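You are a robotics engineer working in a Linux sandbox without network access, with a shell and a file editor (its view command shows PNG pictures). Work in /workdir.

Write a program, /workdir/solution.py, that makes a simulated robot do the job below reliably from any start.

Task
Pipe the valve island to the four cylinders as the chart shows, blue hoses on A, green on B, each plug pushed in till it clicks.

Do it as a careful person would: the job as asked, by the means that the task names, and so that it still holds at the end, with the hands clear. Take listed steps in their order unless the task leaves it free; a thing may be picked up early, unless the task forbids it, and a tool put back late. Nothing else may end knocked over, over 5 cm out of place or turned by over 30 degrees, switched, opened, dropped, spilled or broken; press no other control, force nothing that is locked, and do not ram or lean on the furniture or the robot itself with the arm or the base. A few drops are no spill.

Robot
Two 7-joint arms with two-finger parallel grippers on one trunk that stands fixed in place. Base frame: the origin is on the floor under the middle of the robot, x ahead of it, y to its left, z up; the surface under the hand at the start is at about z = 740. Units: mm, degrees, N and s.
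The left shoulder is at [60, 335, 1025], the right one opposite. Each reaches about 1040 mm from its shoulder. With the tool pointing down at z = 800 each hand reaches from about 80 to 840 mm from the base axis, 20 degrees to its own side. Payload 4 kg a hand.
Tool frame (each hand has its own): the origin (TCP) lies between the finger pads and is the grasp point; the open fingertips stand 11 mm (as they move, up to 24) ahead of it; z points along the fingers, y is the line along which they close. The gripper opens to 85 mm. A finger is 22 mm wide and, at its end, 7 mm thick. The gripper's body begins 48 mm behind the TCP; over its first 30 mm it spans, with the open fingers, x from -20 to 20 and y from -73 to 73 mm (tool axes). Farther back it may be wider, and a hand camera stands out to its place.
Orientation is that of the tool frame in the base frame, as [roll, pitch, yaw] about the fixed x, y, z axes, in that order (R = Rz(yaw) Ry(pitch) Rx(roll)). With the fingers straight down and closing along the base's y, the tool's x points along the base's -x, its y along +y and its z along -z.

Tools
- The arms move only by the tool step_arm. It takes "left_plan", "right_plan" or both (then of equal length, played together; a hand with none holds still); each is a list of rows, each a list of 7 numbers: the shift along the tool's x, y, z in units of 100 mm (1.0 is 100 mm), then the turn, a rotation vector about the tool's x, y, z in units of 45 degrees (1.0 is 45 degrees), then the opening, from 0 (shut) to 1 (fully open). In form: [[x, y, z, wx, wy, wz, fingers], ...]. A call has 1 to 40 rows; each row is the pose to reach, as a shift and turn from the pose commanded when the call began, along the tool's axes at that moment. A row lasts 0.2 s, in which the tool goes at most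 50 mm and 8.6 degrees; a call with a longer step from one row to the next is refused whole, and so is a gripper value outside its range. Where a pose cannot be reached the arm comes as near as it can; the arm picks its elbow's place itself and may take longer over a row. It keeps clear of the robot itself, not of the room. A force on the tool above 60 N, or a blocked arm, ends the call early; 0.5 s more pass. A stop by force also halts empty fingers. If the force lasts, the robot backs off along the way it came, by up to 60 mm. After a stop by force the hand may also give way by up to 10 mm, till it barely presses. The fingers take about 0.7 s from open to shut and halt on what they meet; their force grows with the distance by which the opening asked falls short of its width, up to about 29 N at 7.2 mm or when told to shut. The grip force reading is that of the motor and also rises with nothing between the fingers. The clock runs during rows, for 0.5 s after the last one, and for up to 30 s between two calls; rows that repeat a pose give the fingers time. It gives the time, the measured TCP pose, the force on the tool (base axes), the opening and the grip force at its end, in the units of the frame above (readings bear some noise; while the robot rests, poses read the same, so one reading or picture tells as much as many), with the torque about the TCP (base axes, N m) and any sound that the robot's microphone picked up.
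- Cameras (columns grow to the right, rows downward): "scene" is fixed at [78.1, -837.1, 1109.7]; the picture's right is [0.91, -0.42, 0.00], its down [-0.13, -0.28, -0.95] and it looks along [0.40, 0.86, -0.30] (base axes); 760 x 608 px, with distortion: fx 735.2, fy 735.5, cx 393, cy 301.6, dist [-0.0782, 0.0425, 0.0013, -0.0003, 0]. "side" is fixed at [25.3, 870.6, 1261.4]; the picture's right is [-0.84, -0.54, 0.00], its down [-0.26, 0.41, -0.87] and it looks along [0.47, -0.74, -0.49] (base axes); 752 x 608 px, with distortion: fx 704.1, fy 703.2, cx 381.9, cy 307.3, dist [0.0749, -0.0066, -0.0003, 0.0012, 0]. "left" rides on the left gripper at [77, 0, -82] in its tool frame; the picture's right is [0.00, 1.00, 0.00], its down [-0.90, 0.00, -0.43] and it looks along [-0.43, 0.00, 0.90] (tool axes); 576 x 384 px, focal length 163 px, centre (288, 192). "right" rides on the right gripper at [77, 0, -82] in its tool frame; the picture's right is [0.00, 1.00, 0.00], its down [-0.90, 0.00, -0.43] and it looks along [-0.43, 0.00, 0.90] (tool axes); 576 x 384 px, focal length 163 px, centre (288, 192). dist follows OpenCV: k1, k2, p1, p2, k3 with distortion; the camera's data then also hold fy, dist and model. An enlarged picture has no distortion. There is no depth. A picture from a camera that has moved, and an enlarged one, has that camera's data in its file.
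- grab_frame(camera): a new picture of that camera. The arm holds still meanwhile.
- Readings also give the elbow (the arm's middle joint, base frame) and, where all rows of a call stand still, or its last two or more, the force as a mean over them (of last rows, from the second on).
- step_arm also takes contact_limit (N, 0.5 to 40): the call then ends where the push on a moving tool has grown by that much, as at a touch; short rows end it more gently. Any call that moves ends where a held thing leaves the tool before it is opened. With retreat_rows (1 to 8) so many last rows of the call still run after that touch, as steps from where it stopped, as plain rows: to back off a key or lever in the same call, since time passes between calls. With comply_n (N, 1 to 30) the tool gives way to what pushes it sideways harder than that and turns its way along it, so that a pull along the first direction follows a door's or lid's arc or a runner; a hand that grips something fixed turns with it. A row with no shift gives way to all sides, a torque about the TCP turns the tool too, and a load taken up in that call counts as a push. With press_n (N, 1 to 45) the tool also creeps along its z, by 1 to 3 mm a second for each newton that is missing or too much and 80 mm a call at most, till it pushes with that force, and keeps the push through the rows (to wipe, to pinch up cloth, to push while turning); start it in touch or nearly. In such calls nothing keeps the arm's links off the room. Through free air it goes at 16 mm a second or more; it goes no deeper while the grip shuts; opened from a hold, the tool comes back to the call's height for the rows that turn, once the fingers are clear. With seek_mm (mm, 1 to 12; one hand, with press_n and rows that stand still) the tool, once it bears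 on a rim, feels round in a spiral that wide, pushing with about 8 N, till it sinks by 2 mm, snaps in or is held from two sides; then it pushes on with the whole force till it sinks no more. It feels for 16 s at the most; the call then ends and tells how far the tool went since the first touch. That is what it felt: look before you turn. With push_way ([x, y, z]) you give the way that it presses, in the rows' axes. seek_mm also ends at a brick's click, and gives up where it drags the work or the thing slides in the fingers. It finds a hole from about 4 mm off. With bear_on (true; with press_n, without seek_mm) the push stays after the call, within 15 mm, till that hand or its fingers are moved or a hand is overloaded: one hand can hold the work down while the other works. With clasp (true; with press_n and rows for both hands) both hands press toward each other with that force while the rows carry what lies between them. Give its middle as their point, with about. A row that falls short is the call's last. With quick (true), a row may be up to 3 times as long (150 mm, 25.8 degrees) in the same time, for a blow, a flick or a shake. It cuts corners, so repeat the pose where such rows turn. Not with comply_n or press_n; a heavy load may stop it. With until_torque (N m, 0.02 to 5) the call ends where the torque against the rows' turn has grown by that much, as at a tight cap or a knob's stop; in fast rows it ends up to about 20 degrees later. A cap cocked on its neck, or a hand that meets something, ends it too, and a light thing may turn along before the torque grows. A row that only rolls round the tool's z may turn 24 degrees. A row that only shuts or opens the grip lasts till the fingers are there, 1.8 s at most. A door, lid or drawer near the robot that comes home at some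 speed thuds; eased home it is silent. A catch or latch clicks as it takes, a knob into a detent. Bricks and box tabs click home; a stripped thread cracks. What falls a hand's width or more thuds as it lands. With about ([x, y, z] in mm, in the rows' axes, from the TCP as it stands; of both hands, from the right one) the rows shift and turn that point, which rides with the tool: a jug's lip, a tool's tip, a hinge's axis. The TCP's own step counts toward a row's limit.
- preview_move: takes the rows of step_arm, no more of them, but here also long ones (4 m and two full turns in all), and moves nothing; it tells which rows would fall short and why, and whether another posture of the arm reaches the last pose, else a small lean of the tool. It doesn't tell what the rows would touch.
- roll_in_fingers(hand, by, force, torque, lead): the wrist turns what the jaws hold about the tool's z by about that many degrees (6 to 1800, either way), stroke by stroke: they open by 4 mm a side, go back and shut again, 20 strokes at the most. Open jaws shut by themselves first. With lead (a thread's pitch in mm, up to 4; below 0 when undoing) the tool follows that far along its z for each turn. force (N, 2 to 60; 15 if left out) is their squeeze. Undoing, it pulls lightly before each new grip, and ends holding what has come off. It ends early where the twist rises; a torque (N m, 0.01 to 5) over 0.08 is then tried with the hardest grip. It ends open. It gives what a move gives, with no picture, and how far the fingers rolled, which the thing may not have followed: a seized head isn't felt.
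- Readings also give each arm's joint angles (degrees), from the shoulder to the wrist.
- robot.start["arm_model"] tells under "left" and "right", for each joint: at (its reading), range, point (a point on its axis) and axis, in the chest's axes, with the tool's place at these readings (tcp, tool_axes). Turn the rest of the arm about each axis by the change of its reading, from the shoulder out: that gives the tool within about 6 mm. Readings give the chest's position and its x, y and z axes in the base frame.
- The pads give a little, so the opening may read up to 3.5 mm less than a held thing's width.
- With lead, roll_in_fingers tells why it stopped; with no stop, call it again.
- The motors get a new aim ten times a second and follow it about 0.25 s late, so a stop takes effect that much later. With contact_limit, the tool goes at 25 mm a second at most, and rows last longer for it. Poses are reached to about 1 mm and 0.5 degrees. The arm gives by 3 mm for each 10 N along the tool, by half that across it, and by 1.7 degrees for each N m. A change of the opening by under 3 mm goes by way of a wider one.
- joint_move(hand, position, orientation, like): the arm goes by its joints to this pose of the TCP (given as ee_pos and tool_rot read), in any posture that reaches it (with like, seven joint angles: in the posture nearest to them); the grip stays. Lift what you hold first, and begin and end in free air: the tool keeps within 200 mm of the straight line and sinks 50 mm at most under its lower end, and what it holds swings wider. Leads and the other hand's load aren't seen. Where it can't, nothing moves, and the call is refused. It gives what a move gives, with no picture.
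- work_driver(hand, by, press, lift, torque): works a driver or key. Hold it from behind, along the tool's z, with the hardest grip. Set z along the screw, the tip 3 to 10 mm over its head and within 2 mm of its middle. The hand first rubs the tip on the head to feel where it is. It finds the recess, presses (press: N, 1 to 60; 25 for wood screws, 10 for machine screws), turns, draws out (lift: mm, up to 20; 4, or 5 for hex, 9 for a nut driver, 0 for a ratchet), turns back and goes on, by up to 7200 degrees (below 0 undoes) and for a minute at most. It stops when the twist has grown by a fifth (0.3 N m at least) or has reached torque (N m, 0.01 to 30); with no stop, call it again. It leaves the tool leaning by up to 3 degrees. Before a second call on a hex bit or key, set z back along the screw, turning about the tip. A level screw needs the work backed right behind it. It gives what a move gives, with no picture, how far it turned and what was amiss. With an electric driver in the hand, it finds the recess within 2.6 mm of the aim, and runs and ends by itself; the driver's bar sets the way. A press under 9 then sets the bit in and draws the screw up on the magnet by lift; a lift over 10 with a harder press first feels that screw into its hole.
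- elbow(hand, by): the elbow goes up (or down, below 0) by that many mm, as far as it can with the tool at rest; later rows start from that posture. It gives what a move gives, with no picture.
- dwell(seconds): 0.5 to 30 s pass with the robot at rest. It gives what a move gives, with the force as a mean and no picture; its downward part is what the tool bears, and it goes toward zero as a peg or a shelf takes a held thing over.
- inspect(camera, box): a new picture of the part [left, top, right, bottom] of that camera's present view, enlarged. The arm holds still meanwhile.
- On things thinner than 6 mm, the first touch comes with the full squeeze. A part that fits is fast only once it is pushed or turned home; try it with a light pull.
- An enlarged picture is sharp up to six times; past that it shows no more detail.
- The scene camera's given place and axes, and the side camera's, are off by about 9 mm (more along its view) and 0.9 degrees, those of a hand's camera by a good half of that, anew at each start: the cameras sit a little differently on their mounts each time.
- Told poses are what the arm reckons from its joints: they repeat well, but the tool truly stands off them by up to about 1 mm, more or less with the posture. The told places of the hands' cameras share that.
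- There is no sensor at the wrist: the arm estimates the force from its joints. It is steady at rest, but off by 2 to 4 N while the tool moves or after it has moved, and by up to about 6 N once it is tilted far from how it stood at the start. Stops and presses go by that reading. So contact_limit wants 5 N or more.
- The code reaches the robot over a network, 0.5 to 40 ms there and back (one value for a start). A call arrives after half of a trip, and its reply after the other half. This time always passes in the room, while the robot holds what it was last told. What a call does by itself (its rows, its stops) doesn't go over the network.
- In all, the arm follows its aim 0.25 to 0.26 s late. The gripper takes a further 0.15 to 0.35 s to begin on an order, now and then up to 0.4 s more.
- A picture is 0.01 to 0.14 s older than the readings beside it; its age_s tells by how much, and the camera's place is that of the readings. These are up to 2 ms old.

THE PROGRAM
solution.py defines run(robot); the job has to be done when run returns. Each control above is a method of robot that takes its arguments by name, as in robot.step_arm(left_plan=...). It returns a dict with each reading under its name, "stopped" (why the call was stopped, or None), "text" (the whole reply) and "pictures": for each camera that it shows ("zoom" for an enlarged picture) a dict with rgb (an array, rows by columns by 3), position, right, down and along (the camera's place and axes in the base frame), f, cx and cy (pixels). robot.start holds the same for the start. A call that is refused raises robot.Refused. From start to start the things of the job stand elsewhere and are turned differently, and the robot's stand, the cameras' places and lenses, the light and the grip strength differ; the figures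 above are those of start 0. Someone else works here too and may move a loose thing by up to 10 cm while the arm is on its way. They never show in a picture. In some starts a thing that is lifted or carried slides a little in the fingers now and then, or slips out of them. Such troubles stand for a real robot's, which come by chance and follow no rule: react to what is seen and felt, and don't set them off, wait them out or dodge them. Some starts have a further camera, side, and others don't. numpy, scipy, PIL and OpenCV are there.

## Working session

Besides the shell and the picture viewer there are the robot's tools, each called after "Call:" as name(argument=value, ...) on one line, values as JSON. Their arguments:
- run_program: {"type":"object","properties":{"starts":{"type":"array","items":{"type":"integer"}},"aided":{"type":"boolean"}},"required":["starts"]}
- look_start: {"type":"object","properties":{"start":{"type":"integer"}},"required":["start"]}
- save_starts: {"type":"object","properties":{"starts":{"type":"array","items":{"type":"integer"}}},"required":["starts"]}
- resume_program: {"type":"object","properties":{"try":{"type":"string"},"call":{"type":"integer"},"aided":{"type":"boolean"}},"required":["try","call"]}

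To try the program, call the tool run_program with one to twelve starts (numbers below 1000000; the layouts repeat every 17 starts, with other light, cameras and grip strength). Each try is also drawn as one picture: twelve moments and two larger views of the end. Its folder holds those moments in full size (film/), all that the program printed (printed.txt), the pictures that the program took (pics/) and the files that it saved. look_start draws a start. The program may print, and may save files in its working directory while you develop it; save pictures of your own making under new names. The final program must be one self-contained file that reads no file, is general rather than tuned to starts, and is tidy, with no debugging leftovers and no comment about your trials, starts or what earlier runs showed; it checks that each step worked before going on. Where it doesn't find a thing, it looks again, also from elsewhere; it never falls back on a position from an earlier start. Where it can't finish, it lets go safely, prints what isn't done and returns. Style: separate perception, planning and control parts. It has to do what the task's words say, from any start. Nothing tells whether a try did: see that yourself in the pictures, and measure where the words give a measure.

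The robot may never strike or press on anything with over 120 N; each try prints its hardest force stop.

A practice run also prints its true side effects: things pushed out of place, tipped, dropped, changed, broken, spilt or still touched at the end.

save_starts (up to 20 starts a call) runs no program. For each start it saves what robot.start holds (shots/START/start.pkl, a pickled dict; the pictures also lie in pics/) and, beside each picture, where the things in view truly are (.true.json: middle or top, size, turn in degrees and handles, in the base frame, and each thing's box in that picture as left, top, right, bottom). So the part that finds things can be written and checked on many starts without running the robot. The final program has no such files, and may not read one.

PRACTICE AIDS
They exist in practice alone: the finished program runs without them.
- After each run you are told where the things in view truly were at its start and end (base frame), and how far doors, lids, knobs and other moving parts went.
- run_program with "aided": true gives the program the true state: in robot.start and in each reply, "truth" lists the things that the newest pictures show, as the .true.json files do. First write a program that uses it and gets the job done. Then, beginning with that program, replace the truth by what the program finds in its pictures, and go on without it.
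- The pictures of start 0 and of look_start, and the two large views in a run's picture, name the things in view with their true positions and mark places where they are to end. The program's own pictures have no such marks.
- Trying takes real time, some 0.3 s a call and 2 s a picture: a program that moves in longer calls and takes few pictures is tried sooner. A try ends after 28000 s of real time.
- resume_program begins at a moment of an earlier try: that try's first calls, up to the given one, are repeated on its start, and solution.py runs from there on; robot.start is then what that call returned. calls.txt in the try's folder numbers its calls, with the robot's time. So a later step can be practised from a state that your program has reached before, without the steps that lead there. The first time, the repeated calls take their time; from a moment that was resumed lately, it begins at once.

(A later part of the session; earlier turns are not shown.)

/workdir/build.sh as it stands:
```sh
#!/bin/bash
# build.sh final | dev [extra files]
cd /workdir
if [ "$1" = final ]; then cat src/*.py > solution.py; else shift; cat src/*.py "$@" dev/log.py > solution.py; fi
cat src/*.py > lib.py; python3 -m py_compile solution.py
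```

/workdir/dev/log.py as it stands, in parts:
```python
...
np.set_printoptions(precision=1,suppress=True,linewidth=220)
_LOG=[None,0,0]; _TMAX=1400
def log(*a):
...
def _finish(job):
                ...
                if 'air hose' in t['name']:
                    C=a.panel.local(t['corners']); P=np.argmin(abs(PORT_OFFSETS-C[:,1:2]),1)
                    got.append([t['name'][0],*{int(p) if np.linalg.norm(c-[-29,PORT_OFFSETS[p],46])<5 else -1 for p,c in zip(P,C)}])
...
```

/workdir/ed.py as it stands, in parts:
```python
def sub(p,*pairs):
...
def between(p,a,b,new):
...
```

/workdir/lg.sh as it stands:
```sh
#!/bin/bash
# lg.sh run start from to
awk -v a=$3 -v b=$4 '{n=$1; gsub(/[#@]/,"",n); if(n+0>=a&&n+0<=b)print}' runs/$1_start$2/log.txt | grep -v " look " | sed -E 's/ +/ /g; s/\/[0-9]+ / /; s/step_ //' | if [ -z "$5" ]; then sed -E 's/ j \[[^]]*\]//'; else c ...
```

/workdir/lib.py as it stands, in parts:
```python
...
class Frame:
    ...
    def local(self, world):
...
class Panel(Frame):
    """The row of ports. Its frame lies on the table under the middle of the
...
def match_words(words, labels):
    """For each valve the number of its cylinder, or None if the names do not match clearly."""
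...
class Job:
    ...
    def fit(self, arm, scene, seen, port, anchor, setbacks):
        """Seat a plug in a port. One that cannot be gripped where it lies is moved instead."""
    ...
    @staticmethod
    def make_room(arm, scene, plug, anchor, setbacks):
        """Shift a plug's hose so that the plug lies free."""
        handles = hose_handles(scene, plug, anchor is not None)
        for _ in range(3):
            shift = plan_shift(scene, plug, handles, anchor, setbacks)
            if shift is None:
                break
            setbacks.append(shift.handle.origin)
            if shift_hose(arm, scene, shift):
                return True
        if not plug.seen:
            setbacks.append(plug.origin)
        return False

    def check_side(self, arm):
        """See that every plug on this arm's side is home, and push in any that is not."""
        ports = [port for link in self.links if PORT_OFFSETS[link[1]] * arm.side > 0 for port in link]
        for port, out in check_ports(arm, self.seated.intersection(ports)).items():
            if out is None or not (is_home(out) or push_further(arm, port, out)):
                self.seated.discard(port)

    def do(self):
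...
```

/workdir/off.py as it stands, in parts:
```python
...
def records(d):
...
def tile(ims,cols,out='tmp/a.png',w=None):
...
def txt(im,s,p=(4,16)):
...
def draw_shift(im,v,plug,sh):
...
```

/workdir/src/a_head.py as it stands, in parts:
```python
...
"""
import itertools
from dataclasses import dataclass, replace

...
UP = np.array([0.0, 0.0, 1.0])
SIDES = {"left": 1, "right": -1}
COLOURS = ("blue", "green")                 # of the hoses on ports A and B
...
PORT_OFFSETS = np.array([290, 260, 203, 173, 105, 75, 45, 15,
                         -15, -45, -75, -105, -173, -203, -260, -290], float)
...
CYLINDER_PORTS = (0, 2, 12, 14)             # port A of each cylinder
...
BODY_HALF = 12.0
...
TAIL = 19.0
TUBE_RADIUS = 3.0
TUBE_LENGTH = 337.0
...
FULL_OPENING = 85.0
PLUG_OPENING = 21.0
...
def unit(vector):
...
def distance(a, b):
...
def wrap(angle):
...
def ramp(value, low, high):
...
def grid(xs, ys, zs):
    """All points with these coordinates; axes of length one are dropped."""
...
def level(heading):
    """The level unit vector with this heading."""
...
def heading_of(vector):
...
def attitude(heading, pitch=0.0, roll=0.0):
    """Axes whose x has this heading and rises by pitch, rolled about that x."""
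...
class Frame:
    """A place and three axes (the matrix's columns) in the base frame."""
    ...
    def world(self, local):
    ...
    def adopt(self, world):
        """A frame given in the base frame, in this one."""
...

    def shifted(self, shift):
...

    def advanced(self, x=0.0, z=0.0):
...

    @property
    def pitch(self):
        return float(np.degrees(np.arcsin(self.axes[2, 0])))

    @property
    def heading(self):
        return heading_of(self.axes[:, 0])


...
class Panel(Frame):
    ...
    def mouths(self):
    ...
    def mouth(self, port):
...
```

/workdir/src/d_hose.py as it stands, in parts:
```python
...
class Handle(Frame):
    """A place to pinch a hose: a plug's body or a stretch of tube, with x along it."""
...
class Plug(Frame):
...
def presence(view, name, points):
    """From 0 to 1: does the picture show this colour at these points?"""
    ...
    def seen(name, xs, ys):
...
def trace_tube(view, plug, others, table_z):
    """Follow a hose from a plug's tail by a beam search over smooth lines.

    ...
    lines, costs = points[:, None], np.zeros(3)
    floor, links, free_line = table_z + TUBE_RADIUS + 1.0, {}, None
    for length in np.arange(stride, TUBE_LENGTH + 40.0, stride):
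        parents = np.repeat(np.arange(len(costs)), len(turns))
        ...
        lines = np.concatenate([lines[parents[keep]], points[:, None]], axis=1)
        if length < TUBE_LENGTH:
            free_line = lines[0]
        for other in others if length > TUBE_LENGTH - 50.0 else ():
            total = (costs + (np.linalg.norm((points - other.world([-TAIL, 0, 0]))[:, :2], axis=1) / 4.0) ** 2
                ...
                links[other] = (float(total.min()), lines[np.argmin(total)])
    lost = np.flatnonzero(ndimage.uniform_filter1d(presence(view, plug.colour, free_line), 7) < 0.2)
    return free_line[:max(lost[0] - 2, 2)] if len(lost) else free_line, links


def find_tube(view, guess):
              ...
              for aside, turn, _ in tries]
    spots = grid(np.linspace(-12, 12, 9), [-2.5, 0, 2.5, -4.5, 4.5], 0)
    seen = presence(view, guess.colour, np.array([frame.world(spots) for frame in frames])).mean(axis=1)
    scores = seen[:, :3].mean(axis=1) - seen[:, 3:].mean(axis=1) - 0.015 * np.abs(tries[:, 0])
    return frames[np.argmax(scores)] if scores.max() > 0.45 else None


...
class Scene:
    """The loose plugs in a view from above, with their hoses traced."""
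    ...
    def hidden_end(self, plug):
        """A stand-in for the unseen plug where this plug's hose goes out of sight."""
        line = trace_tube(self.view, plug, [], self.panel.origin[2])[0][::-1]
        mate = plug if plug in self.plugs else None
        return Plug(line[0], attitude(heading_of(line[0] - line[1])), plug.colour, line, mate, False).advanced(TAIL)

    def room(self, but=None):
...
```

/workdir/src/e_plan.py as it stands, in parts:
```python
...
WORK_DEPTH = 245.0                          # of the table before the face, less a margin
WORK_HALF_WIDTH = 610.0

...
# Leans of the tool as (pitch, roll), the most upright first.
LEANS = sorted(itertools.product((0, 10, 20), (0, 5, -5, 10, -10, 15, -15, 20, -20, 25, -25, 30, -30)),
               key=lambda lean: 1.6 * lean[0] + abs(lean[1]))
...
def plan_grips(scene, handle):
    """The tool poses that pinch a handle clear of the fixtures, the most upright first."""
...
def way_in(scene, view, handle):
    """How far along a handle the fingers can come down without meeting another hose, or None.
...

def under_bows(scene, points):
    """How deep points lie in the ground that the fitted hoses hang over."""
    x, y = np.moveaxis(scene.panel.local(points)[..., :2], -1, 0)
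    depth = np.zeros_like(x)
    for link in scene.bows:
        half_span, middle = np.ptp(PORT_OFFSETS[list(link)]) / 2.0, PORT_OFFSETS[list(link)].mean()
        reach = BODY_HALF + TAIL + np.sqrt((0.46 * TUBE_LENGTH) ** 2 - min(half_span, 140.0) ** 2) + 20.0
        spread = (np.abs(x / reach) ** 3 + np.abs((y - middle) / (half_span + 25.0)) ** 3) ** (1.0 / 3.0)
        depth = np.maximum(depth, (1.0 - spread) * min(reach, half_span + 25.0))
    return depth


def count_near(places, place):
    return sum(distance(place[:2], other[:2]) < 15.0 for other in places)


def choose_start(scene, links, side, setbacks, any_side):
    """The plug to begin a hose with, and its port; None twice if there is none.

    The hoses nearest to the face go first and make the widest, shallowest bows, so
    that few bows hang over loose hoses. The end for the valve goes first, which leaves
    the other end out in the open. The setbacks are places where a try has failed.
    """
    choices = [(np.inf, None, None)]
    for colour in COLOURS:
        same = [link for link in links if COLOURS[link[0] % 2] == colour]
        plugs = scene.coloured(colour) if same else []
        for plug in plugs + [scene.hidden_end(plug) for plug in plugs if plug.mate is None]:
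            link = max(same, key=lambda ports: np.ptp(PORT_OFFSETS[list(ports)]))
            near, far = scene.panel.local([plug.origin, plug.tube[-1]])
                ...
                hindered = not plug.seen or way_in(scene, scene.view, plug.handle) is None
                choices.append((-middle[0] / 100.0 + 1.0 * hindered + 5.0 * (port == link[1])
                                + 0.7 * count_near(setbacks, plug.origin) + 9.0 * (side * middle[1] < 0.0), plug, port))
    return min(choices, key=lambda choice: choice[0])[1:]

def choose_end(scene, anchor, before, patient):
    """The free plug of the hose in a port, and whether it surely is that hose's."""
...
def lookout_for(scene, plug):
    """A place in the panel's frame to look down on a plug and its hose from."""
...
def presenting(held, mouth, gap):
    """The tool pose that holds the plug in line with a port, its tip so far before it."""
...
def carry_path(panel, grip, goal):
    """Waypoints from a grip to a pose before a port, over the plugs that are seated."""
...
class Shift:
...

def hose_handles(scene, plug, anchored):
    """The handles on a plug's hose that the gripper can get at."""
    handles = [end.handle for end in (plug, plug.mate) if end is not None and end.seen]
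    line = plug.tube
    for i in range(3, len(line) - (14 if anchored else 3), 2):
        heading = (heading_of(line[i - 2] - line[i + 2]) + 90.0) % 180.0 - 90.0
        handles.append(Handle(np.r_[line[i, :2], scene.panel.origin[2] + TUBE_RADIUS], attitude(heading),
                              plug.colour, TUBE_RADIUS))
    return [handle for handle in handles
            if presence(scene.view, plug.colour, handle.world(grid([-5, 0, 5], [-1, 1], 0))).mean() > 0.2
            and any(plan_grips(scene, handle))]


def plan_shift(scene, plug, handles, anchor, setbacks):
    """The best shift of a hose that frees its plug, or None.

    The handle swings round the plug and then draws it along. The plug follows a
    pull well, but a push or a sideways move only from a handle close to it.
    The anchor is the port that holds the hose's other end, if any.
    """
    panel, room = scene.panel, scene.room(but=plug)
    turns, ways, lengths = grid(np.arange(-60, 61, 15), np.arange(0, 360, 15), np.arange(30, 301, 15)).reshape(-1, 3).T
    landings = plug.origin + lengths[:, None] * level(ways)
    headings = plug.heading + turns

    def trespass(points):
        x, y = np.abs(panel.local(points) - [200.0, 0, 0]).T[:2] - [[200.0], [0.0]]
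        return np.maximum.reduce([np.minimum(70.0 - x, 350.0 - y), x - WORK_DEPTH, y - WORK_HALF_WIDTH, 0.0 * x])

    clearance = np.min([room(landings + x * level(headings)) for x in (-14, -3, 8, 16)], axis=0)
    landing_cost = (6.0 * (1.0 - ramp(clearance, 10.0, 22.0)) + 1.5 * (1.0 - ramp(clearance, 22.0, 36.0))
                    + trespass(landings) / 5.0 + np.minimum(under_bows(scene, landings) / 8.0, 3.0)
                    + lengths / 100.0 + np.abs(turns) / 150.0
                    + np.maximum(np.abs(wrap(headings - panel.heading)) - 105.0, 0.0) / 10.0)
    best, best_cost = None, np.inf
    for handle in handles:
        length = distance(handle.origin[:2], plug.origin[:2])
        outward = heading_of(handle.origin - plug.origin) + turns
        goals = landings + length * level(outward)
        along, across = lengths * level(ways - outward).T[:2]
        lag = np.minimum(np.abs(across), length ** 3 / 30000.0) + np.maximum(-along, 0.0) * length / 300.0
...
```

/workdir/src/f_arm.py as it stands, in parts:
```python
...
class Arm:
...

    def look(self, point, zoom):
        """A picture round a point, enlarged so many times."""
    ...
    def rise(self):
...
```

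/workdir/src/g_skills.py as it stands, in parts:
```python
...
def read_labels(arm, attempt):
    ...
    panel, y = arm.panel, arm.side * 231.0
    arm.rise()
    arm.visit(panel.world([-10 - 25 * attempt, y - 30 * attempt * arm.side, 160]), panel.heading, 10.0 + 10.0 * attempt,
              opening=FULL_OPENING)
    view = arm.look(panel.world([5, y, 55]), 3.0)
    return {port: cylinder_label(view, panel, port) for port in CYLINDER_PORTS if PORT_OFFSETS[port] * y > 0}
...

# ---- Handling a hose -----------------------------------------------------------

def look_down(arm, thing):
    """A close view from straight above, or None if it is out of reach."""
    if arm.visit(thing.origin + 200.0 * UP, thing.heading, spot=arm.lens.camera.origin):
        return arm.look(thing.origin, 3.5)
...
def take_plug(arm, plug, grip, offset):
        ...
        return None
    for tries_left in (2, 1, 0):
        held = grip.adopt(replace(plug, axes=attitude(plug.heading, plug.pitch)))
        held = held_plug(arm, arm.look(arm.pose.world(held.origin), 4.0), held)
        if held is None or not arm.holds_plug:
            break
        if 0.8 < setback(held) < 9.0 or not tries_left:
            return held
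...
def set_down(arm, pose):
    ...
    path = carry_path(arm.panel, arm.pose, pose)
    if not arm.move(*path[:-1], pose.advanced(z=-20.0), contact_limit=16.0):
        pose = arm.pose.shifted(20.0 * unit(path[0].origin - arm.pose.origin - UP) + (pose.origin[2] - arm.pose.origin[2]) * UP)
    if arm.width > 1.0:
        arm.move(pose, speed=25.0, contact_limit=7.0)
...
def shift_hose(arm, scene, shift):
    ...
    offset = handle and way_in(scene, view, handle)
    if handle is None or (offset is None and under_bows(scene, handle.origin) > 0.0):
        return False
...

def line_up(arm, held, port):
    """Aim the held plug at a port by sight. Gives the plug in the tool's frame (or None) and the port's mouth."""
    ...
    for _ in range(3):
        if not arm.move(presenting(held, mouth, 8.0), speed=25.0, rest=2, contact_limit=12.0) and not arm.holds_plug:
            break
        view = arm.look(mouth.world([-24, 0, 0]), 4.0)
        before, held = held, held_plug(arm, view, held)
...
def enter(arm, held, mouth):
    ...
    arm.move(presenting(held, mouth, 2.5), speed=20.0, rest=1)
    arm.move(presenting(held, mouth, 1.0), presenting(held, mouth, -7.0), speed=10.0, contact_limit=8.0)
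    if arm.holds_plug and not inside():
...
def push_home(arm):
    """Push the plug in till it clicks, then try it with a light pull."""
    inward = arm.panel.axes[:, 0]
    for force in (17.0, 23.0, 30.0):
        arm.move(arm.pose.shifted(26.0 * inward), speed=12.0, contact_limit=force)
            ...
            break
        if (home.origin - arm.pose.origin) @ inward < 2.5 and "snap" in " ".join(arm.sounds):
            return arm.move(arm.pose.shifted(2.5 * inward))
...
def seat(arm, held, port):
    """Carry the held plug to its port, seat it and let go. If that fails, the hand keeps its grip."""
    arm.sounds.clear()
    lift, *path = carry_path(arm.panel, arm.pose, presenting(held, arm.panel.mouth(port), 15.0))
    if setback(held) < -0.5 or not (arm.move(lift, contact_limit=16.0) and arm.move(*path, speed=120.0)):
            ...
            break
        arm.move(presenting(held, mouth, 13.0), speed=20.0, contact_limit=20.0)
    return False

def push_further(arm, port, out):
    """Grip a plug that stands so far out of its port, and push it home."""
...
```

View /workdir/tmp/a.png

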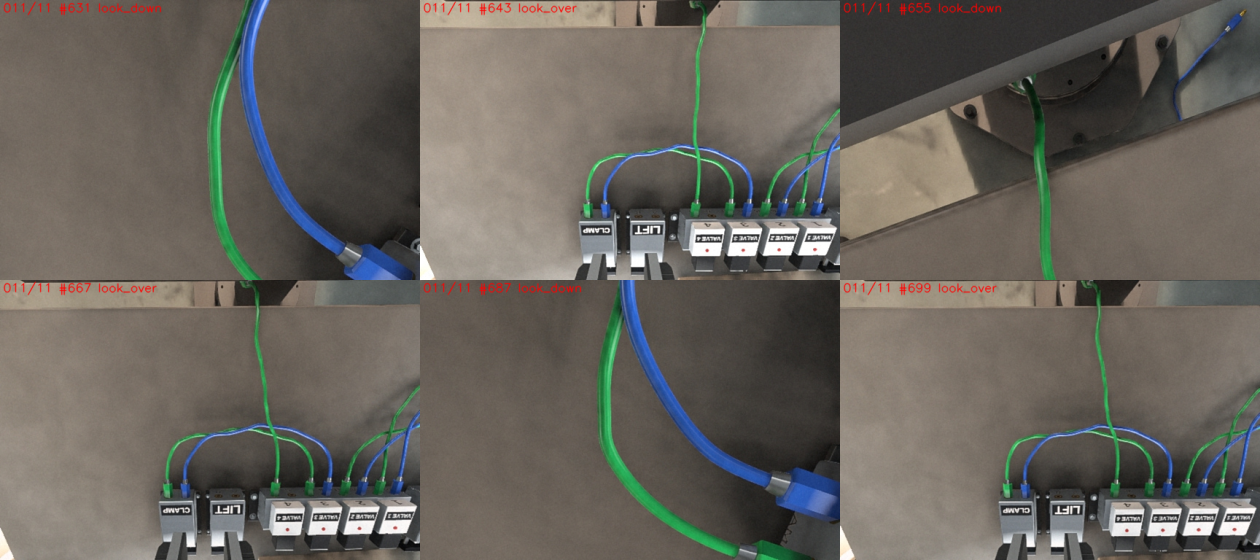

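```bash
cd /workdir && cat ed.py && python3 - <<'E'
from off import *
for s in (0,6,16):
    R=records('runs/011_start%d'%s); P=Panel(*R[-2]['panel'])
    T=R[-3]['truth']; T=T['things'] if isinstance(T,dict) else T
    print([P.local(t['corners'])[:,:2].round().astype(int).tolist() for t in T if 'air' in t['name']][:4])
E
```

```text
def sub(p,*pairs):
    s=open(p).read()
    for a,b in zip(pairs[::2],pairs[1::2]):
        assert a in s,(p,a); s=s.replace(a,b)
    open(p,'w').write(s)
def between(p,a,b,new):
    s=open(p).read(); i=s.index(a); j=s.index(b,i) if b else len(s); open(p,'w').write(s[:i]+new+s[j:])
[[[-162, 182], [-164, 136], [-29, 105], [-29, 203]], [[-162, 160], [-128, 82], [-29, 75], [-29, 173]], [[-80, 274], [-87, 68], [-29, 45], [-30, 290]], [[-84, 242], [-78, 33], [-29, 16], [-30, 260]]]
[[[-161, 182], [-163, 136], [-30, 104], [-29, 202]], [[-166, 150], [-162, 108], [-29, 74], [-30, 173]], [[-79, 273], [-88, 67], [-29, 44], [-29, 289]], [[-79, 244], [-79, 30], [-29, 14], [-29, 259]]]
[[[-160, 181], [-161, 135], [-28, 104], [-28, 203]], [[-165, 160], [-161, 123], [-30, 75], [-28, 173]], [[-77, 273], [-84, 58], [-29, 44], [-28, 290]], [[-78, 244], [-79, 31], [-29, 16], [-28, 260]]]
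```

```bash
cd /workdir && cat > tmp/e1.py <<'E'
import sys; sys.path.insert(0,'.')
from ed import *
sub('src/d_hose.py',
'''    floor, links, free_line = table_z + TUBE_RADIUS + 1.0, {}, None
''','''    floor, links, stumps = table_z + TUBE_RADIUS + 1.0, {}, []
''',
'''        if length < TUBE_LENGTH:
            free_line = lines[0]
''','''        if length < TUBE_LENGTH:
            stumps.append((costs[0] - 0.1 * length, lines[0]))
''',
'''    lost = np.flatnonzero(ndimage.uniform_filter1d(presence(view, plug.colour, free_line), 7) < 0.2)
    return free_line[:max(lost[0] - 2, 2)] if len(lost) else free_line, links
''','''    return min(stumps, key=lambda stump: stump[0])[1], links
''',
'[-2.5, 0, 2.5, -4.5, 4.5], 0)','[-2.5, 0, 2.5, -6.5, -4.5, 4.5, 6.5], 0)',
'seen[:, 3:].mean(axis=1) - 0.015 * np.abs(tries[:, 0])','0.7 * seen[:, 3:].mean(axis=1) - 0.015 * np.abs(tries[:, 0])',
'''        """A stand-in for the unseen plug where this plug's hose goes out of sight."""
        line = trace_tube(self.view, plug, [], self.panel.origin[2])[0][::-1]
        mate = plug if plug in self.plugs else None
        return Plug(line[0], attitude(heading_of(line[0] - line[1])), plug.colour, line, mate, False).advanced(TAIL)
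''','''        """A stand-in for the unseen plug beyond the place where this plug's hose goes out of sight."""
        line = trace_tube(self.view, plug, [], self.panel.origin[2])[0][::-1]
        missing = TUBE_LENGTH - np.linalg.norm(np.diff(line, axis=0), axis=1).sum()
        end = Plug(line[0], attitude(heading_of(line[0] - line[:7][-1])), plug.colour, line,
                   plug if plug in self.plugs else None, False)
        return end.advanced(TAIL + min(missing, 100.0))
''')

sub('src/e_plan.py',
'WORK_HALF_WIDTH = 610.0','WORK_HALF_WIDTH = 605.0',
', 25, -25, 30, -30))',', 25, -25))')
between('src/e_plan.py','def under_bows','def count_near','''def under_bows(scene, points):
    """How far points lie inside the bows of the fitted hoses; below zero, how far outside."""
    places = scene.panel.local(points)[..., :2]
    depth = np.full(places.shape[:-1], -np.inf)
    for link in scene.bows:
        offsets = PORT_OFFSETS[list(link)]
        half_span = np.ptp(offsets) / 2.0 + TUBE_RADIUS
        size = np.array([BODY_HALF + TAIL + max(0.53 * TUBE_LENGTH - 0.75 * half_span, 40.0), half_span])
        across = np.sin(np.linspace(-np.pi / 2.0, np.pi / 2.0, 81))
        bow = np.column_stack([-np.cbrt(1.0 - np.abs(across) ** 3), across]) * size
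        centred = places - [0.0, offsets.mean()]
        inside = np.sum(np.abs(centred / size) ** 3, axis=-1) < 1.0
        depth = np.maximum(depth, cKDTree(bow).query(centred)[0] * np.where(inside, 1.0, -1.0))
    return depth


def overhang(panel, points):
    """How far points lie beyond the part of the table that a hose cannot slide off."""
    x, y, _ = np.moveaxis(panel.local(points), -1, 0)
    return np.maximum(np.maximum(-x - WORK_DEPTH, np.abs(y) - WORK_HALF_WIDTH), 0.0)


def trespass(panel, points):
    """How far points lie outside the ground where the fingers can pick things up freely."""
    x, y, _ = np.moveaxis(panel.local(points), -1, 0)
    return np.maximum.reduce([overhang(panel, points), np.minimum(x + 60.0, 350.0 - np.abs(y)), x - 100.0])


''')
sub('src/e_plan.py',
'''                choices.append((-middle[0] / 100.0 + 1.0 * hindered + 5.0 * (port == link[1])
                                + 0.7 * count_near(setbacks, plug.origin) + 9.0 * (side * middle[1] < 0.0), plug, port))
''','''                cost = (-(0.8 * near[0] + 0.2 * far[0]) / 100.0 + 0.2 * hindered + 5.0 * (port == link[1])
                        + 0.08 * count_near(setbacks, plug.origin) ** 2 + 9.0 * (side * middle[1] < 0.0))
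                choices.append((cost, plug, port))
''')
between('src/e_plan.py','def hose_handles',None,'''def hose_handles(scene, plug, anchored):
    """The handles on a plug's hose that the gripper can get at."""
    panel, line = scene.panel, plug.tube
    handles = [end.handle for end in (plug, plug.mate) if end is not None and end.seen]
    for i in range(3, len(line) - (14 if anchored else 3), 2):
        heading = (heading_of(line[i - 2] - line[i + 2]) + 90.0) % 180.0 - 90.0
        if under_bows(scene, line[i]) < -16.0 and overhang(panel, line[i]) < 25.0:
            handles.append(Handle(np.r_[line[i, :2], panel.origin[2] + TUBE_RADIUS], attitude(heading),
                                  plug.colour, TUBE_RADIUS))
    return [handle for handle in handles
            if presence(scene.view, plug.colour, handle.world(grid([-5, 0, 5], [-1, 1], 0))).mean() > 0.2
            and any(plan_grips(scene, handle))]


def landing_cost(scene, plug, anchor, places, headings):
    """How bad each of these places and headings is for a plug to lie in."""
    panel, room = scene.panel, scene.room(but=plug)
    clearance = np.min([room(places + x * level(headings)) for x in (-14, -3, 8, 16)], axis=0)
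    cost = (6.0 * (1.0 - ramp(clearance, 10.0, 22.0)) + 1.5 * (1.0 - ramp(clearance, 22.0, 36.0))
            + trespass(panel, places) / 5.0 + 3.0 * ramp(under_bows(scene, places), -30.0, 0.0)
            + ramp(-panel.local(places)[:, 0], WORK_DEPTH - 50.0, WORK_DEPTH)
            + np.maximum(np.abs(wrap(headings - panel.heading)) - 115.0, 0.0) / 10.0)
    if anchor is not None:
        # A hose that is left tightly bent springs open again.
        cost += np.maximum(0.85 * TUBE_LENGTH - np.linalg.norm(places - panel.mouths[anchor], axis=1), 0.0) / 10.0
    return cost


def far_end_after(handle, far_end, goals, turns):
    """Where a hose's far end comes to lie: it follows a push, and the more of a swing the nearer it is."""
    rest, outward = distance(handle.origin, far_end), heading_of(far_end - handle.origin)
    pushed = far_end + np.outer((goals - handle.origin) @ level(outward), level(outward))
    swung = goals + rest * level(outward + turns)
    return swung + (pushed - swung) * ramp(rest, 130.0, 400.0)


def plan_shift(scene, plug, handles, anchor, setbacks):
    """The best shift of a hose that frees its plug, or None.

    The handle swings round the plug and then draws it along. The plug follows a
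    pull well, but a push or a sideways move only from a handle close to it.
    The anchor is the port that holds the hose's other end, if any.
    """
    panel = scene.panel
    turns, ways, lengths = grid(np.arange(-90, 91, 7.5), np.arange(0, 360, 7.5),
                                np.arange(30, 391, 15)).reshape(-1, 3).T
    landings = plug.origin + lengths[:, None] * level(ways)
    common = landing_cost(scene, plug, anchor, landings, plug.heading + turns) + lengths / 100.0 + np.abs(turns) / 150.0
    far_end = plug.tube[-1] + TAIL * unit(plug.tube[-1] - plug.tube[-2])
    best, best_cost = None, 40.0
    for handle in handles:
        length = distance(handle.origin[:2], plug.origin[:2])
        outward = heading_of(handle.origin - plug.origin) + turns
        goals = landings + length * level(outward)
        along, across = lengths * level(ways - outward).T[:2]
        lag = np.minimum(np.abs(across), length ** 3 / 30000.0) + np.maximum(-along, 0.0) * length / 300.0
        caught = ramp(under_bows(scene, handle.origin), -16.0, 0.0)
        cost = (common + lag / 8.0 + trespass(panel, goals) + length / 200.0 + caught * (2.0 + lengths / 10.0)
                + 3.0 * ramp(under_bows(scene, goals), -25.0, 0.0)
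                + np.maximum(np.abs(handle.heading + turns) - 120.0, 0.0) / 5.0
                + 2.0 * count_near(setbacks, handle.origin) + 5.0 * (way_in(scene, scene.view, handle) is None))
        if anchor is None:
            cost += np.maximum(overhang(panel, far_end_after(handle, far_end, goals, turns))
                               - overhang(panel, far_end), 0.0) / 2.0
        else:
            span = np.linalg.norm(goals - panel.mouth(anchor).world([-60, 0, 0]), axis=1)
            cost += np.maximum(span - (TUBE_LENGTH - length - 35.0), 0.0) / 3.0
        i = np.argmin(cost)
        if cost[i] < best_cost:
            goal = Frame(np.r_[goals[i, :2], panel.origin[2] + handle.radius + 1.5],
                         attitude(handle.heading + turns[i]))
            best, best_cost = Shift(handle, goal), cost[i]
    return best


''')

sub('src/g_skills.py',
'''    for tries_left in (2, 1, 0):
        held = grip.adopt(replace(plug, axes=attitude(plug.heading, plug.pitch)))
        held = held_plug(arm, arm.look(arm.pose.world(held.origin), 4.0), held)
        if held is None or not arm.holds_plug:
            break
''','''    reached = grip.advanced(z=grip.local(arm.pose.origin)[2])
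    planned = reached.adopt(replace(plug, axes=attitude(plug.heading, plug.pitch)))
    for tries_left in (2, 1, 0):
        held = held_plug(arm, arm.look(arm.pose.world(planned.origin), 4.0), planned)
        if held is None or not arm.holds_plug:
            break
        held = planned.advanced(planned.local(held.origin)[0])
''',
'''        if not arm.move(presenting(held, mouth, 8.0), speed=25.0, rest=2, contact_limit=12.0) and not arm.holds_plug:
            break
''','''        arm.move(presenting(held, mouth, SIGHTING_GAP), speed=25.0, rest=2, contact_limit=12.0)
        if not arm.holds_plug:
            break
''',
'presenting(held, arm.panel.mouth(port), 15.0))','presenting(held, arm.panel.mouth(port), SIGHTING_GAP + 3.0))',
'presenting(held, mouth, 13.0), speed=20.0, contact_limit=20.0','presenting(held, mouth, SIGHTING_GAP), speed=20.0, contact_limit=12.0',
'speed=10.0, contact_limit=8.0','speed=10.0, contact_limit=11.0',
'''# ---- Handling a hose -----------------------------------------------------------
''','''# ---- Handling a hose -----------------------------------------------------------

SIGHTING_GAP = 13.0                         # from a tip to its port, for the two to show apart

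''',
'''    if not arm.move(*path[:-1], pose.advanced(z=-20.0), contact_limit=16.0):
        pose = arm.pose.shifted(20.0 * unit(path[0].origin - arm.pose.origin - UP) + (pose.origin[2] - arm.pose.origin[2]) * UP)
''','''    if not arm.move(*path[:-1], pose.advanced(z=-20.0), contact_limit=10.0):
        back = 20.0 * level(heading_of(path[0].origin - arm.pose.origin))
        pose = arm.pose.shifted(back + (pose.origin[2] - arm.pose.origin[2]) * UP)
''',
'under_bows(scene, handle.origin) > 0.0','under_bows(scene, handle.origin) > -25.0',
'''    arm.rise()
    arm.visit(panel.world([-10 - 25 * attempt, y - 30 * attempt * arm.side, 160]), panel.heading, 10.0 + 10.0 * attempt,
              opening=FULL_OPENING)
''','''    place = panel.world([-10 - 25 * attempt, y - 30 * attempt * arm.side, SAFE_HEIGHT])
    arm.move(arm.pose.shifted(max(place[2] - arm.pose.origin[2], 0.0) * UP))
    arm.visit(place, panel.heading, 10.0 + 10.0 * attempt, opening=FULL_OPENING)
''',
'''    inward = arm.panel.axes[:, 0]
    for force''','''    inward = arm.panel.axes[:, 0]
    for force''',
'"snap" in " ".join(arm.sounds)','arm.heard("snap")',
'''    """Carry the held plug to its port, seat it and let go. If that fails, the hand keeps its grip."""
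    arm.sounds.clear()
''','''    """Carry the held plug to its port, seat it and let go. If that fails, the hand keeps its grip."""
''')
sub('src/f_arm.py','''    def look(self, point, zoom):''','''    def heard(self, sound):
        return any(sound in heard for heard in self.sounds)

    def look(self, point, zoom):''')
E
python3 tmp/e1.py && cat > src/h_job.py <<'E'


# =============================================================================
# The job
# =============================================================================

ROUNDS_PER_PLUG = 24
TURNS = 7                                   # that the arms take, one after the other


class Job:
    def __init__(self, robot):
        self.robot = robot
        self.arms = [Arm(robot, name) for name in SIDES]
        self.links = []                     # (valve port, cylinder port) for each hose
        self.seated = set()

    def get_ready(self):
        """Find the panel, calibrate both cameras on it and read which ports belong together."""
        for arm in self.arms:
            arm.park(afresh=True)
        for attempt in range(3):
            labels = {}
            for arm, other in zip(self.arms[::-1], self.arms):
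                other.park()
                if not arm.calibrated:
                    arm.panel = other.panel if other.calibrated else None
                    if arm.panel is None and not spot_panel(arm):
                        continue
                    feel_table(arm)
                    if not calibrate(arm):
                        continue
                labels.update(read_labels(arm, attempt))
            words = read_chart(self.arms[0], attempt) if len(labels) == len(CYLINDER_PORTS) else None
            order = words and match_words(words, [labels[port] for port in CYLINDER_PORTS])
            if order:
                self.links = [(valve + b, CYLINDER_PORTS[cylinder] + b)
                              for valve, cylinder in zip(VALVE_PORTS, order) for b in (0, 1)]
                return True
        return False

    def links_of(self, arm):
        return [link for link in self.links if PORT_OFFSETS[link[1]] * arm.side > 0]

    def open_links(self, arm):
        return [link for link in self.links_of(arm) if not self.seated.issuperset(link)]

    def pipe_side(self, arm):
        """Fit the hoses of the cylinders on this arm's side, as far as that goes."""
        before = None
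        while self.open_links(arm):
            before = self.fit_next(arm, before)
            if before is None:
                break

    def fit_next(self, arm, before):
        """Seat one more plug, looking afresh before each try.

        Takes and gives the scene that the last plug was picked from; gives None if it fails.
        """
        setbacks, looks, hint = [], 0, None
        for _ in range(ROUNDS_PER_PLUG):
            if arm.heard("pop"):
                self.check(arm, self.seated)
            arm.sounds.clear()
            x, y = LOOKOUTS[looks % len(LOOKOUTS)]
            view = look_over(arm, *(hint if hint and looks % 2 else (x, arm.side * y)))
            scene, links = Scene(view, arm.panel, self.seated, self.links), self.open_links(arm)
            anchor, port = next((ports for link in links for ports in (link, link[::-1])
                                 if ports[0] in self.seated), (None, None))
            if anchor is None:
                plug, port = choose_start(scene, links, arm.side, setbacks, looks >= len(LOOKOUTS))
                sure = plug is not None and plug.seen
            else:
                plug, sure = choose_end(scene, anchor, before, looks >= 2)
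            looks += 1
            if sure:
                if fit(arm, scene, plug, port, anchor, setbacks):
                    self.seated.add(port)
                    return scene
                looks = 0
            elif plug is not None:
                hint = lookout_for(scene, plug)
                if looks > (1 if anchor is None else 3) and make_room(arm, scene, plug, anchor, setbacks):
                    looks = 0
        return None

    def check(self, arm, ports):
        """See that the plugs seated in these ports are home, and push in any that is not.

        True if all of them were home.
        """
        found = check_ports(arm, self.seated.intersection(ports))
        for port, out in found.items():
            if out is None or not (is_home(out) or push_further(arm, port, out)):
                self.seated.discard(port)
        return all(map(is_home, found.values()))

    def do(self):
        """The arms take turns till each has seen its side whole since the last hose was touched."""
        if not self.get_ready():
            return
        whole = set()
        for arm, other in itertools.islice(itertools.cycle([self.arms, self.arms[::-1]]), TURNS):
            other.park()
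            if self.open_links(arm):
                whole.clear()
                self.pipe_side(arm)
            if self.check(arm, itertools.chain(*self.links_of(arm))) and not self.open_links(arm):
                whole.add(arm)
            if len(whole) == len(self.arms):
                return

    def finish(self):
        """Let go, get the hands clear and say what is left undone."""
        for arm in self.arms:
            with contextlib.suppress(self.robot.Refused):
                let_go(arm, max(arm.opening, PLUG_OPENING))
                arm.park()
        if not self.links:
            print("Not done: no hose is fitted, as", "the chart could not be read."
                  if all(arm.calibrated for arm in self.arms) else "the row of ports could not be measured.")
        for link in self.links:
            if not self.seated.issuperset(link):
                valve, b = divmod(link[0] - VALVE_PORTS[0], 2)
                ends = [end for end, port in zip(("valve", "cylinder"), link) if port not in self.seated]
                print(f"Not done: the {COLOURS[b]} hose of valve {valve + 1} is not in the {' or the '.join(ends)}.")


def run(robot):
    job = Job(robot)
    try:
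        job.do()
    except robot.Refused as refusal:
        print(f"Stopped, as the robot refused a move: {refusal}")
    finally:
        job.finish()
E
cat > tmp/e2.py <<'E'
import sys; sys.path.insert(0,'.')
from ed import *
sub('src/a_head.py','import itertools\n','import contextlib\nimport itertools\n')
sub('src/f_arm.py','''    @property
    def table_z(self):''','''    @property
    def calibrated(self):
        return bool(self.mount.any())

    @property
    def table_z(self):''')
sub('src/g_skills.py','''def line_up(arm, held, port):''','''def make_room(arm, scene, plug, anchor, setbacks):
    """Shift a plug's hose so that the plug lies free. Places that were tried join the setbacks."""
    handles = hose_handles(scene, plug, anchor is not None)
    for _ in range(3):
        shift = plan_shift(scene, plug, handles, anchor, setbacks)
        if shift is None:
            break
        setbacks.append(shift.handle.origin)
        if shift_hose(arm, scene, shift):
            return True
    if not plug.seen:
        setbacks.append(plug.origin)
    return False


# ---- Seating a plug ------------------------------------------------------------

SIGHTING_GAP = 13.0                         # from a tip to its port, for the two to show apart


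def line_up(arm, held, port):''',
'''# ---- Handling a hose -----------------------------------------------------------

SIGHTING_GAP = 13.0                         # from a tip to its port, for the two to show apart

''','''# ---- Handling a hose -----------------------------------------------------------
''',
'''def push_further(arm, port, out):''','''def fit(arm, scene, seen, port, anchor, setbacks):
    """Pick up a plug and seat it. One that cannot be gripped where it lies is moved instead."""
    plug, view = examine(arm, scene, seen)
    failures = count_near(setbacks, seen.origin)
    setbacks.append(seen.origin)
    offset = plug and way_in(scene, view, plug.handle)
    if plug is not None and (failures % 4 == 3 if offset is None else failures % 3 != 2):
        for grip in itertools.islice(plan_grips(scene, plug.handle), 12):
            goal = presenting(grip.adopt(plug), arm.panel.mouth(port), 0.0)
            if arm.reaches(grip, *carry_path(arm.panel, grip, goal)):
                held = take_plug(arm, plug, grip, offset or 0)
                if held is None or seat(arm, held, port):
                    return held is not None
                if arm.width > 1.0:
                    aside = plan_shift(scene, plug, [plug.handle], anchor, [])
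                    set_down(arm, aside.tool_goal(plug.handle, grip) if aside else grip)
                let_go(arm, max(arm.opening, PLUG_OPENING))
                return False
    if failures or plug is not None:
        make_room(arm, scene, seen, anchor, setbacks)
    return False


def push_further(arm, port, out):''')
sub('dev/log.py',"C=a.panel.local(t['corners']); P=","C=a.panel.local(t['corners']); C=C[np.argsort(-C[:,0])[:2]]; P=")
E
python3 tmp/e2.py && ./build.sh dev && cat t5.py
```

```text
from off import *
L=[(4,2),(5,3),(6,0),(7,1),(8,14),(9,15),(10,12),(11,13)]
ims=[]
def case(s,n,seated,side,anchor=None):
    R={r['n']:r for r in records('runs/010_start%d'%s)}; v=view(R[n]); sc=Scene(v,v.panel,seated,L)
    links=[l for l in L if not set(l)<=set(seated) and (l[0]<8)==(side>0)]
    p,port=choose_start(sc,links,side,[],False) if anchor is None else choose_end(sc,anchor,None,False)
    t=time.time(); sh=plan_shift(sc,p,hose_handles(sc,p,anchor is not None),anchor,[])
    print(s,n,v.panel.local(p.origin),p.seen,port,way_in(sc,v,p.handle),'%.1f'%(time.time()-t))
    im=v.rgb.copy(); G=v.panel.world(grid(np.arange(-280,0,6),np.arange(-400,400,6),3).reshape(-1,3))
    for q in v.project(G[under_bows(sc,G)>0]): cv2.circle(im,(int(q[0]),int(q[1])),0,(255,255,255))
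    ims.append(draw_shift(im,v,p,sh)); return R,sc,p
R,sc,p=case(16,160,{7,1},1)
v=view(R[163]); q=find_again(v,p,sc.view); print('close',q and way_in(sc,v,q.handle)); ims.append(v.rgb)
case(16,215,{7,1,5,3},1)
case(1,416,set(range(10))|{14,15,13},-1,13)
case(1,416,set(range(10))|{14,15,13,11},-1)
case(6,306,set(range(8)),-1)
R=records('runs/010_start2'); v=view(R[-1]); print([standing_out(v,v.panel,p) for p in range(16)])
tile(ims,3,w=500)
```

```bash
cd /workdir && cat > t5.py <<'E'
from off import *
L=[(4,2),(5,3),(6,0),(7,1),(8,14),(9,15),(10,12),(11,13)]
ims=[]
def case(s,n,seated,side,anchor=None):
    R={r['n']:r for r in records('runs/%s_start%s'%tuple(s.split('/')))}; v=view(R[n]); sc=Scene(v,v.panel,seated,L)
    links=[l for l in L if not set(l)<=set(seated) and (l[0]<8)==(side>0)]
    p,port=choose_start(sc,links,side,[],False) if anchor is None else choose_end(sc,anchor,None,False)
    t=time.time(); sh=plan_shift(sc,p,hose_handles(sc,p,anchor is not None),anchor,[])
    print(s,n,v.panel.local(p.origin),p.seen,port,way_in(sc,v,p.handle),'%.1f'%(time.time()-t),sh and (v.panel.local(sh.handle.origin)[:2],v.panel.local(sh.goal.origin)[:2]))
    class Top:
        def project(s,x): return (np.array([680,130])-v.panel.local(x)[...,1::-1]*[side,1])/1.7
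    G=v.panel.world(grid(np.arange(130,-330,-1.7),side*np.arange(680,-150,-1.7),4)); px=v.project(G).astype(np.float32)
    im=cv2.remap(v.rgb,px[...,0],px[...,1],cv2.INTER_CUBIC); im[abs(under_bows(sc,G))<.9]=255
    if sh: cv2.polylines(im,[Top().project(sh.goal.world(sh.handle.local(p.tube))).astype(np.int32)],False,(255,255,0))
    ims.append(txt(draw_shift(im,Top(),p,sh),s+' %d'%n)); return R,sc,p
if __name__=='__main__':
    A=set(range(8))
    case('010/16',215,{7,1,5,3},1)
    case('010/6',306,A,-1)
    case('011/2',126,{7,1},1)
    case('011/2',197,{7,1,6,0},1)
    case('011/11',237,{7,1,5,3},1)
    case('011/12',511,A|{8,9,10,12,14,15},-1)
    case('011/4',462,A|{8,9,10,12,14,15},-1)
    for n in (615,621,624): case('011/11',n,A|{8,9,11,14,15},-1,11)
    case('011/2',608,{7,1,6,0,5,3,9},-1,9)
    case('011/2',65,set(),1)
    tile(ims,3)
E
python3 t5.py
```

```text
010/16 215 [-140.4   64.2    6.5] True 6 12 0.6 (array([-139.7,   67.1]), array([-181.7,   49.9]))
010/6 306 [ 149.6 -310.7    4. ] False 8 0 1.1 (array([ -39.6, -455.5]), array([ -99.2, -501. ]))
011/2 126 [-11.6  65.3   6.5] True 6 None 0.4 (array([-51.7, 295. ]), array([-181.6,  340.1]))
011/2 197 [-12.2  66.    6.5] True 4 None 0.4 (array([-59.4, 323.5]), array([-169.4,  380.5]))
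011/11 237 [-88.7  80.8   6.5] True 6 None 0.6 (array([-87.2, 273.6]), array([-179.4,  426.9]))
011/12 511 [-124.7 -104.2    6.5] True 11 None 1.1 (array([-108.5, -281.4]), array([-208.6, -390. ]))
011/4 462 [ -14.3 -101.6    6.5] True 11 None 1.3 (array([-142.6, -377.7]), array([-184.3, -394.8]))
011/11 615 [-380.5 -119.7    4. ] False False 0 1.0 (array([-261.4, -111.3]), array([-150.4,   47.4]))
011/11 621 [-374.1  -79.3    4. ] False False 0 1.1 (array([-266.6, -112.9]), array([-156.9, -252.1]))
011/11 624 [  16.4 -285.5    4. ] False False None 0.2 None
011/2 608 [-130.9 -347.2    6.5] True True None 0.7 (array([-128.2, -306.3]), array([ -99.3, -298.5]))
011/2 65 [-11.6  90.4   6.5] True 6 None 0.2 (array([-16.2, 322.9]), array([-173.7,  469.8]))
```

View /workdir/tmp/a.png

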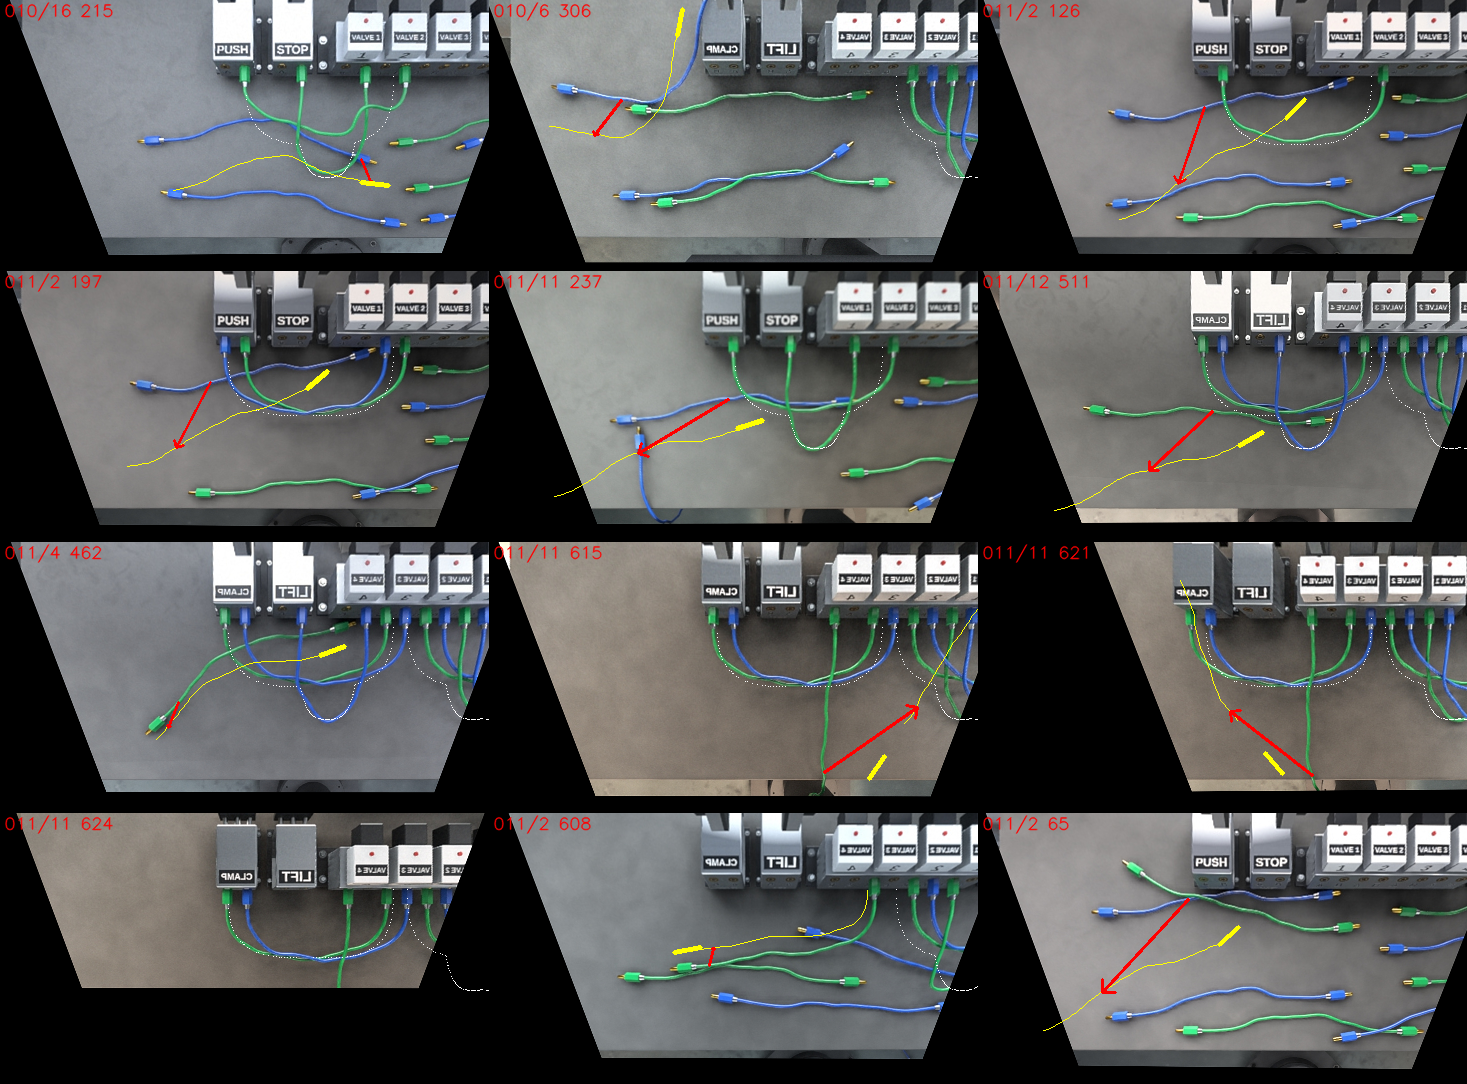

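```bash
cd /workdir && python3 - <<'E'
from ed import *
sub('src/e_plan.py',
'''        # A hose that is left tightly bent springs open again.
        cost += np.maximum(0.85 * TUBE_LENGTH - np.linalg.norm(places - panel.mouths[anchor], axis=1), 0.0) / 10.0
''','''        # From a port a hose springs out to a length that depends on its bearing.
        chords = places - panel.mouths[anchor]
        bearings = np.degrees(np.arccos(-unit(chords) @ panel.axes[:, 0]))
        relaxed = TUBE_LENGTH * (1.1 - 0.3 * np.minimum(bearings / 90.0, 1.0) ** 2)
        cost += (np.maximum(relaxed - np.linalg.norm(chords, axis=1), 0.0) / 10.0
                 + overhang(panel, panel.mouths[anchor] + unit(chords) * (relaxed[:, None] + 40.0)) / 5.0
                 + 1.5 * (chords @ panel.axes[:, 1] * PORT_OFFSETS[anchor] < 0.0))
''',
'ramp(rest, 130.0, 400.0)','ramp(rest, 170.0, 420.0)',
'''def landing_cost(scene, plug, anchor, places, headings):''','def landing_cost(scene, room, anchor, places, headings):',
'''    panel, room = scene.panel, scene.room(but=plug)
    clearance''','''    panel = scene.panel
    clearance''',
'''    panel = scene.panel
    turns, ways''','''    panel, room = scene.panel, scene.room(but=plug)
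    turns, ways''',
'landing_cost(scene, plug, anchor, landings','landing_cost(scene, room, anchor, landings',
'+ 3.0 * ramp(under_bows(scene, goals), -25.0, 0.0)\n','+ 3.0 * ramp(under_bows(scene, goals), -25.0, 0.0) + 1.0 - ramp(room(goals), 10.0, 30.0)\n')
sub('dev/log.py','_TMAX=1400','_TMAX=1300')
E
./build.sh dev; python3 t5.py
```

```text
010/16 215 [-140.4   64.2    6.5] True 6 12 0.6 (array([-139.7,   67.1]), array([-181.7,   49.9]))
010/6 306 [ 149.6 -310.7    4. ] False 8 0 1.2 (array([ -39.6, -455.5]), array([ -99.2, -501. ]))
011/2 126 [-11.6  65.3   6.5] True 6 None 0.3 (array([-60.1, 321.7]), array([-169.8,  378.4]))
011/2 197 [-12.2  66.    6.5] True 4 None 0.4 (array([-59.4, 323.5]), array([-169.4,  380.5]))
011/11 237 [-88.7  80.8   6.5] True 6 None 0.6 (array([-107.9,  354.2]), array([-185.7,  508.9]))
011/12 511 [-124.7 -104.2    6.5] True 11 None 1.3 (array([-105.9, -295.1]), array([-173.6, -427.3]))
011/4 462 [ -14.3 -101.6    6.5] True 11 None 0.9 (array([-142.6, -377.7]), array([-184.3, -394.8]))
011/11 615 [-380.5 -119.7    4. ] False False 0 0.7 (array([-261.4, -111.3]), array([-117.9, -266.9]))
011/11 621 [-374.1  -79.3    4. ] False False 0 0.8 (array([-266.6, -112.9]), array([-133.1,   51.8]))
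011/11 624 [  16.4 -285.5    4. ] False False None 0.1 None
011/2 608 [-130.9 -347.2    6.5] True True None 0.9 (array([-128.2, -306.3]), array([ -99.3, -298.5]))
011/2 65 [-11.6  90.4   6.5] True 6 None 0.3 (array([-16.2, 322.9]), array([-173.7,  469.8]))
```

```bash
cd /workdir && sed -i 's/+ 1.5 \* (chords @ panel/+ 5.0 * (chords @ panel/' src/e_plan.py && sed -n '611,615p' runs/011_start11/calls.txt | cut -c1-100; ./lg.sh 011 11 611 615 | cut -c1-90; cat build.sh; cat > mkresume.py <<'E'
# mkresume.py RUN/START call  -> dev/resume.py (state of the job at that call), then ./build.sh dev dev/resume.py
from off import *
import re
d='runs/%s_start%s'%tuple(sys.argv[1].split('/')); n=int(sys.argv[2])
R=[r for r in records(d) if r['n']<=n+3]; S={}
for r in R: S[r['arm']]=(r['mount'].tolist(),r['panel'][0].tolist(),r['panel'][1].tolist()) if r['panel'] else None
seated={int(m[2]) for m in re.finditer(r'@(\d+) seat True (\d+)',open(d+'/log.txt').read()) if int(m[1])<=n}
open('dev/resume.py','w').write('''
def _ready(job):
    for a in job.arms:
        m,o,x=%r[a.name]; a.mount=np.array(m); a.panel=Panel(np.array(o),np.array(x))
    job.links=[(4,2),(5,3),(6,0),(7,1),(8,14),(9,15),(10,12),(11,13)]; job.seated=set(%r)
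    return True
Job.get_ready=_ready
_TMAX=2000
'''%(S,sorted(seated))+'\n'.join(sys.argv[3:])+'\n'); print(sorted(seated))
E
python3 mkresume.py 011/11 612 'Job.links_of=lambda j,a:[l for l in j.links if PORT_OFFSETS[l[1]]*a.side>0 and l!=(10,12)]' && ./build.sh dev dev/resume.py
```

```text
611 928.2 s step_arm
612 932.6 s step_arm
613 932.6 s preview_move
614 934.9 s step_arm
615 934.9 s inspect
 #611 r t928 [471.4 -64.3 803.8] [-180 -2 179] F [ 0.4 -0.1 0.9] g 19.50 
 #612 r t933 [471.9 -64.2 901.7] [-180 -2 179] F [ 1. -1.6 -0.9] g 19.50 
@612 seat True 11
 #614 r t935 [ 402. -180. 1078.7] [-180 0 -180] F [ 0.8 0.2 -0.6] g 20.80 
@615 look_over #615 
@615 free_ends () 
@615 choose_end (g?<23.4 -308.0 4.0 h-9.9 p-0.0>,False) 
#!/bin/bash
# build.sh final | dev [extra files]
cd /workdir
if [ "$1" = final ]; then cat src/*.py > solution.py; else shift; cat src/*.py "$@" dev/log.py > solution.py; fi
cat src/*.py > lib.py; python3 -m py_compile solution.py
[0, 1, 2, 3, 4, 5, 6, 7, 8, 9, 11, 14, 15]
```

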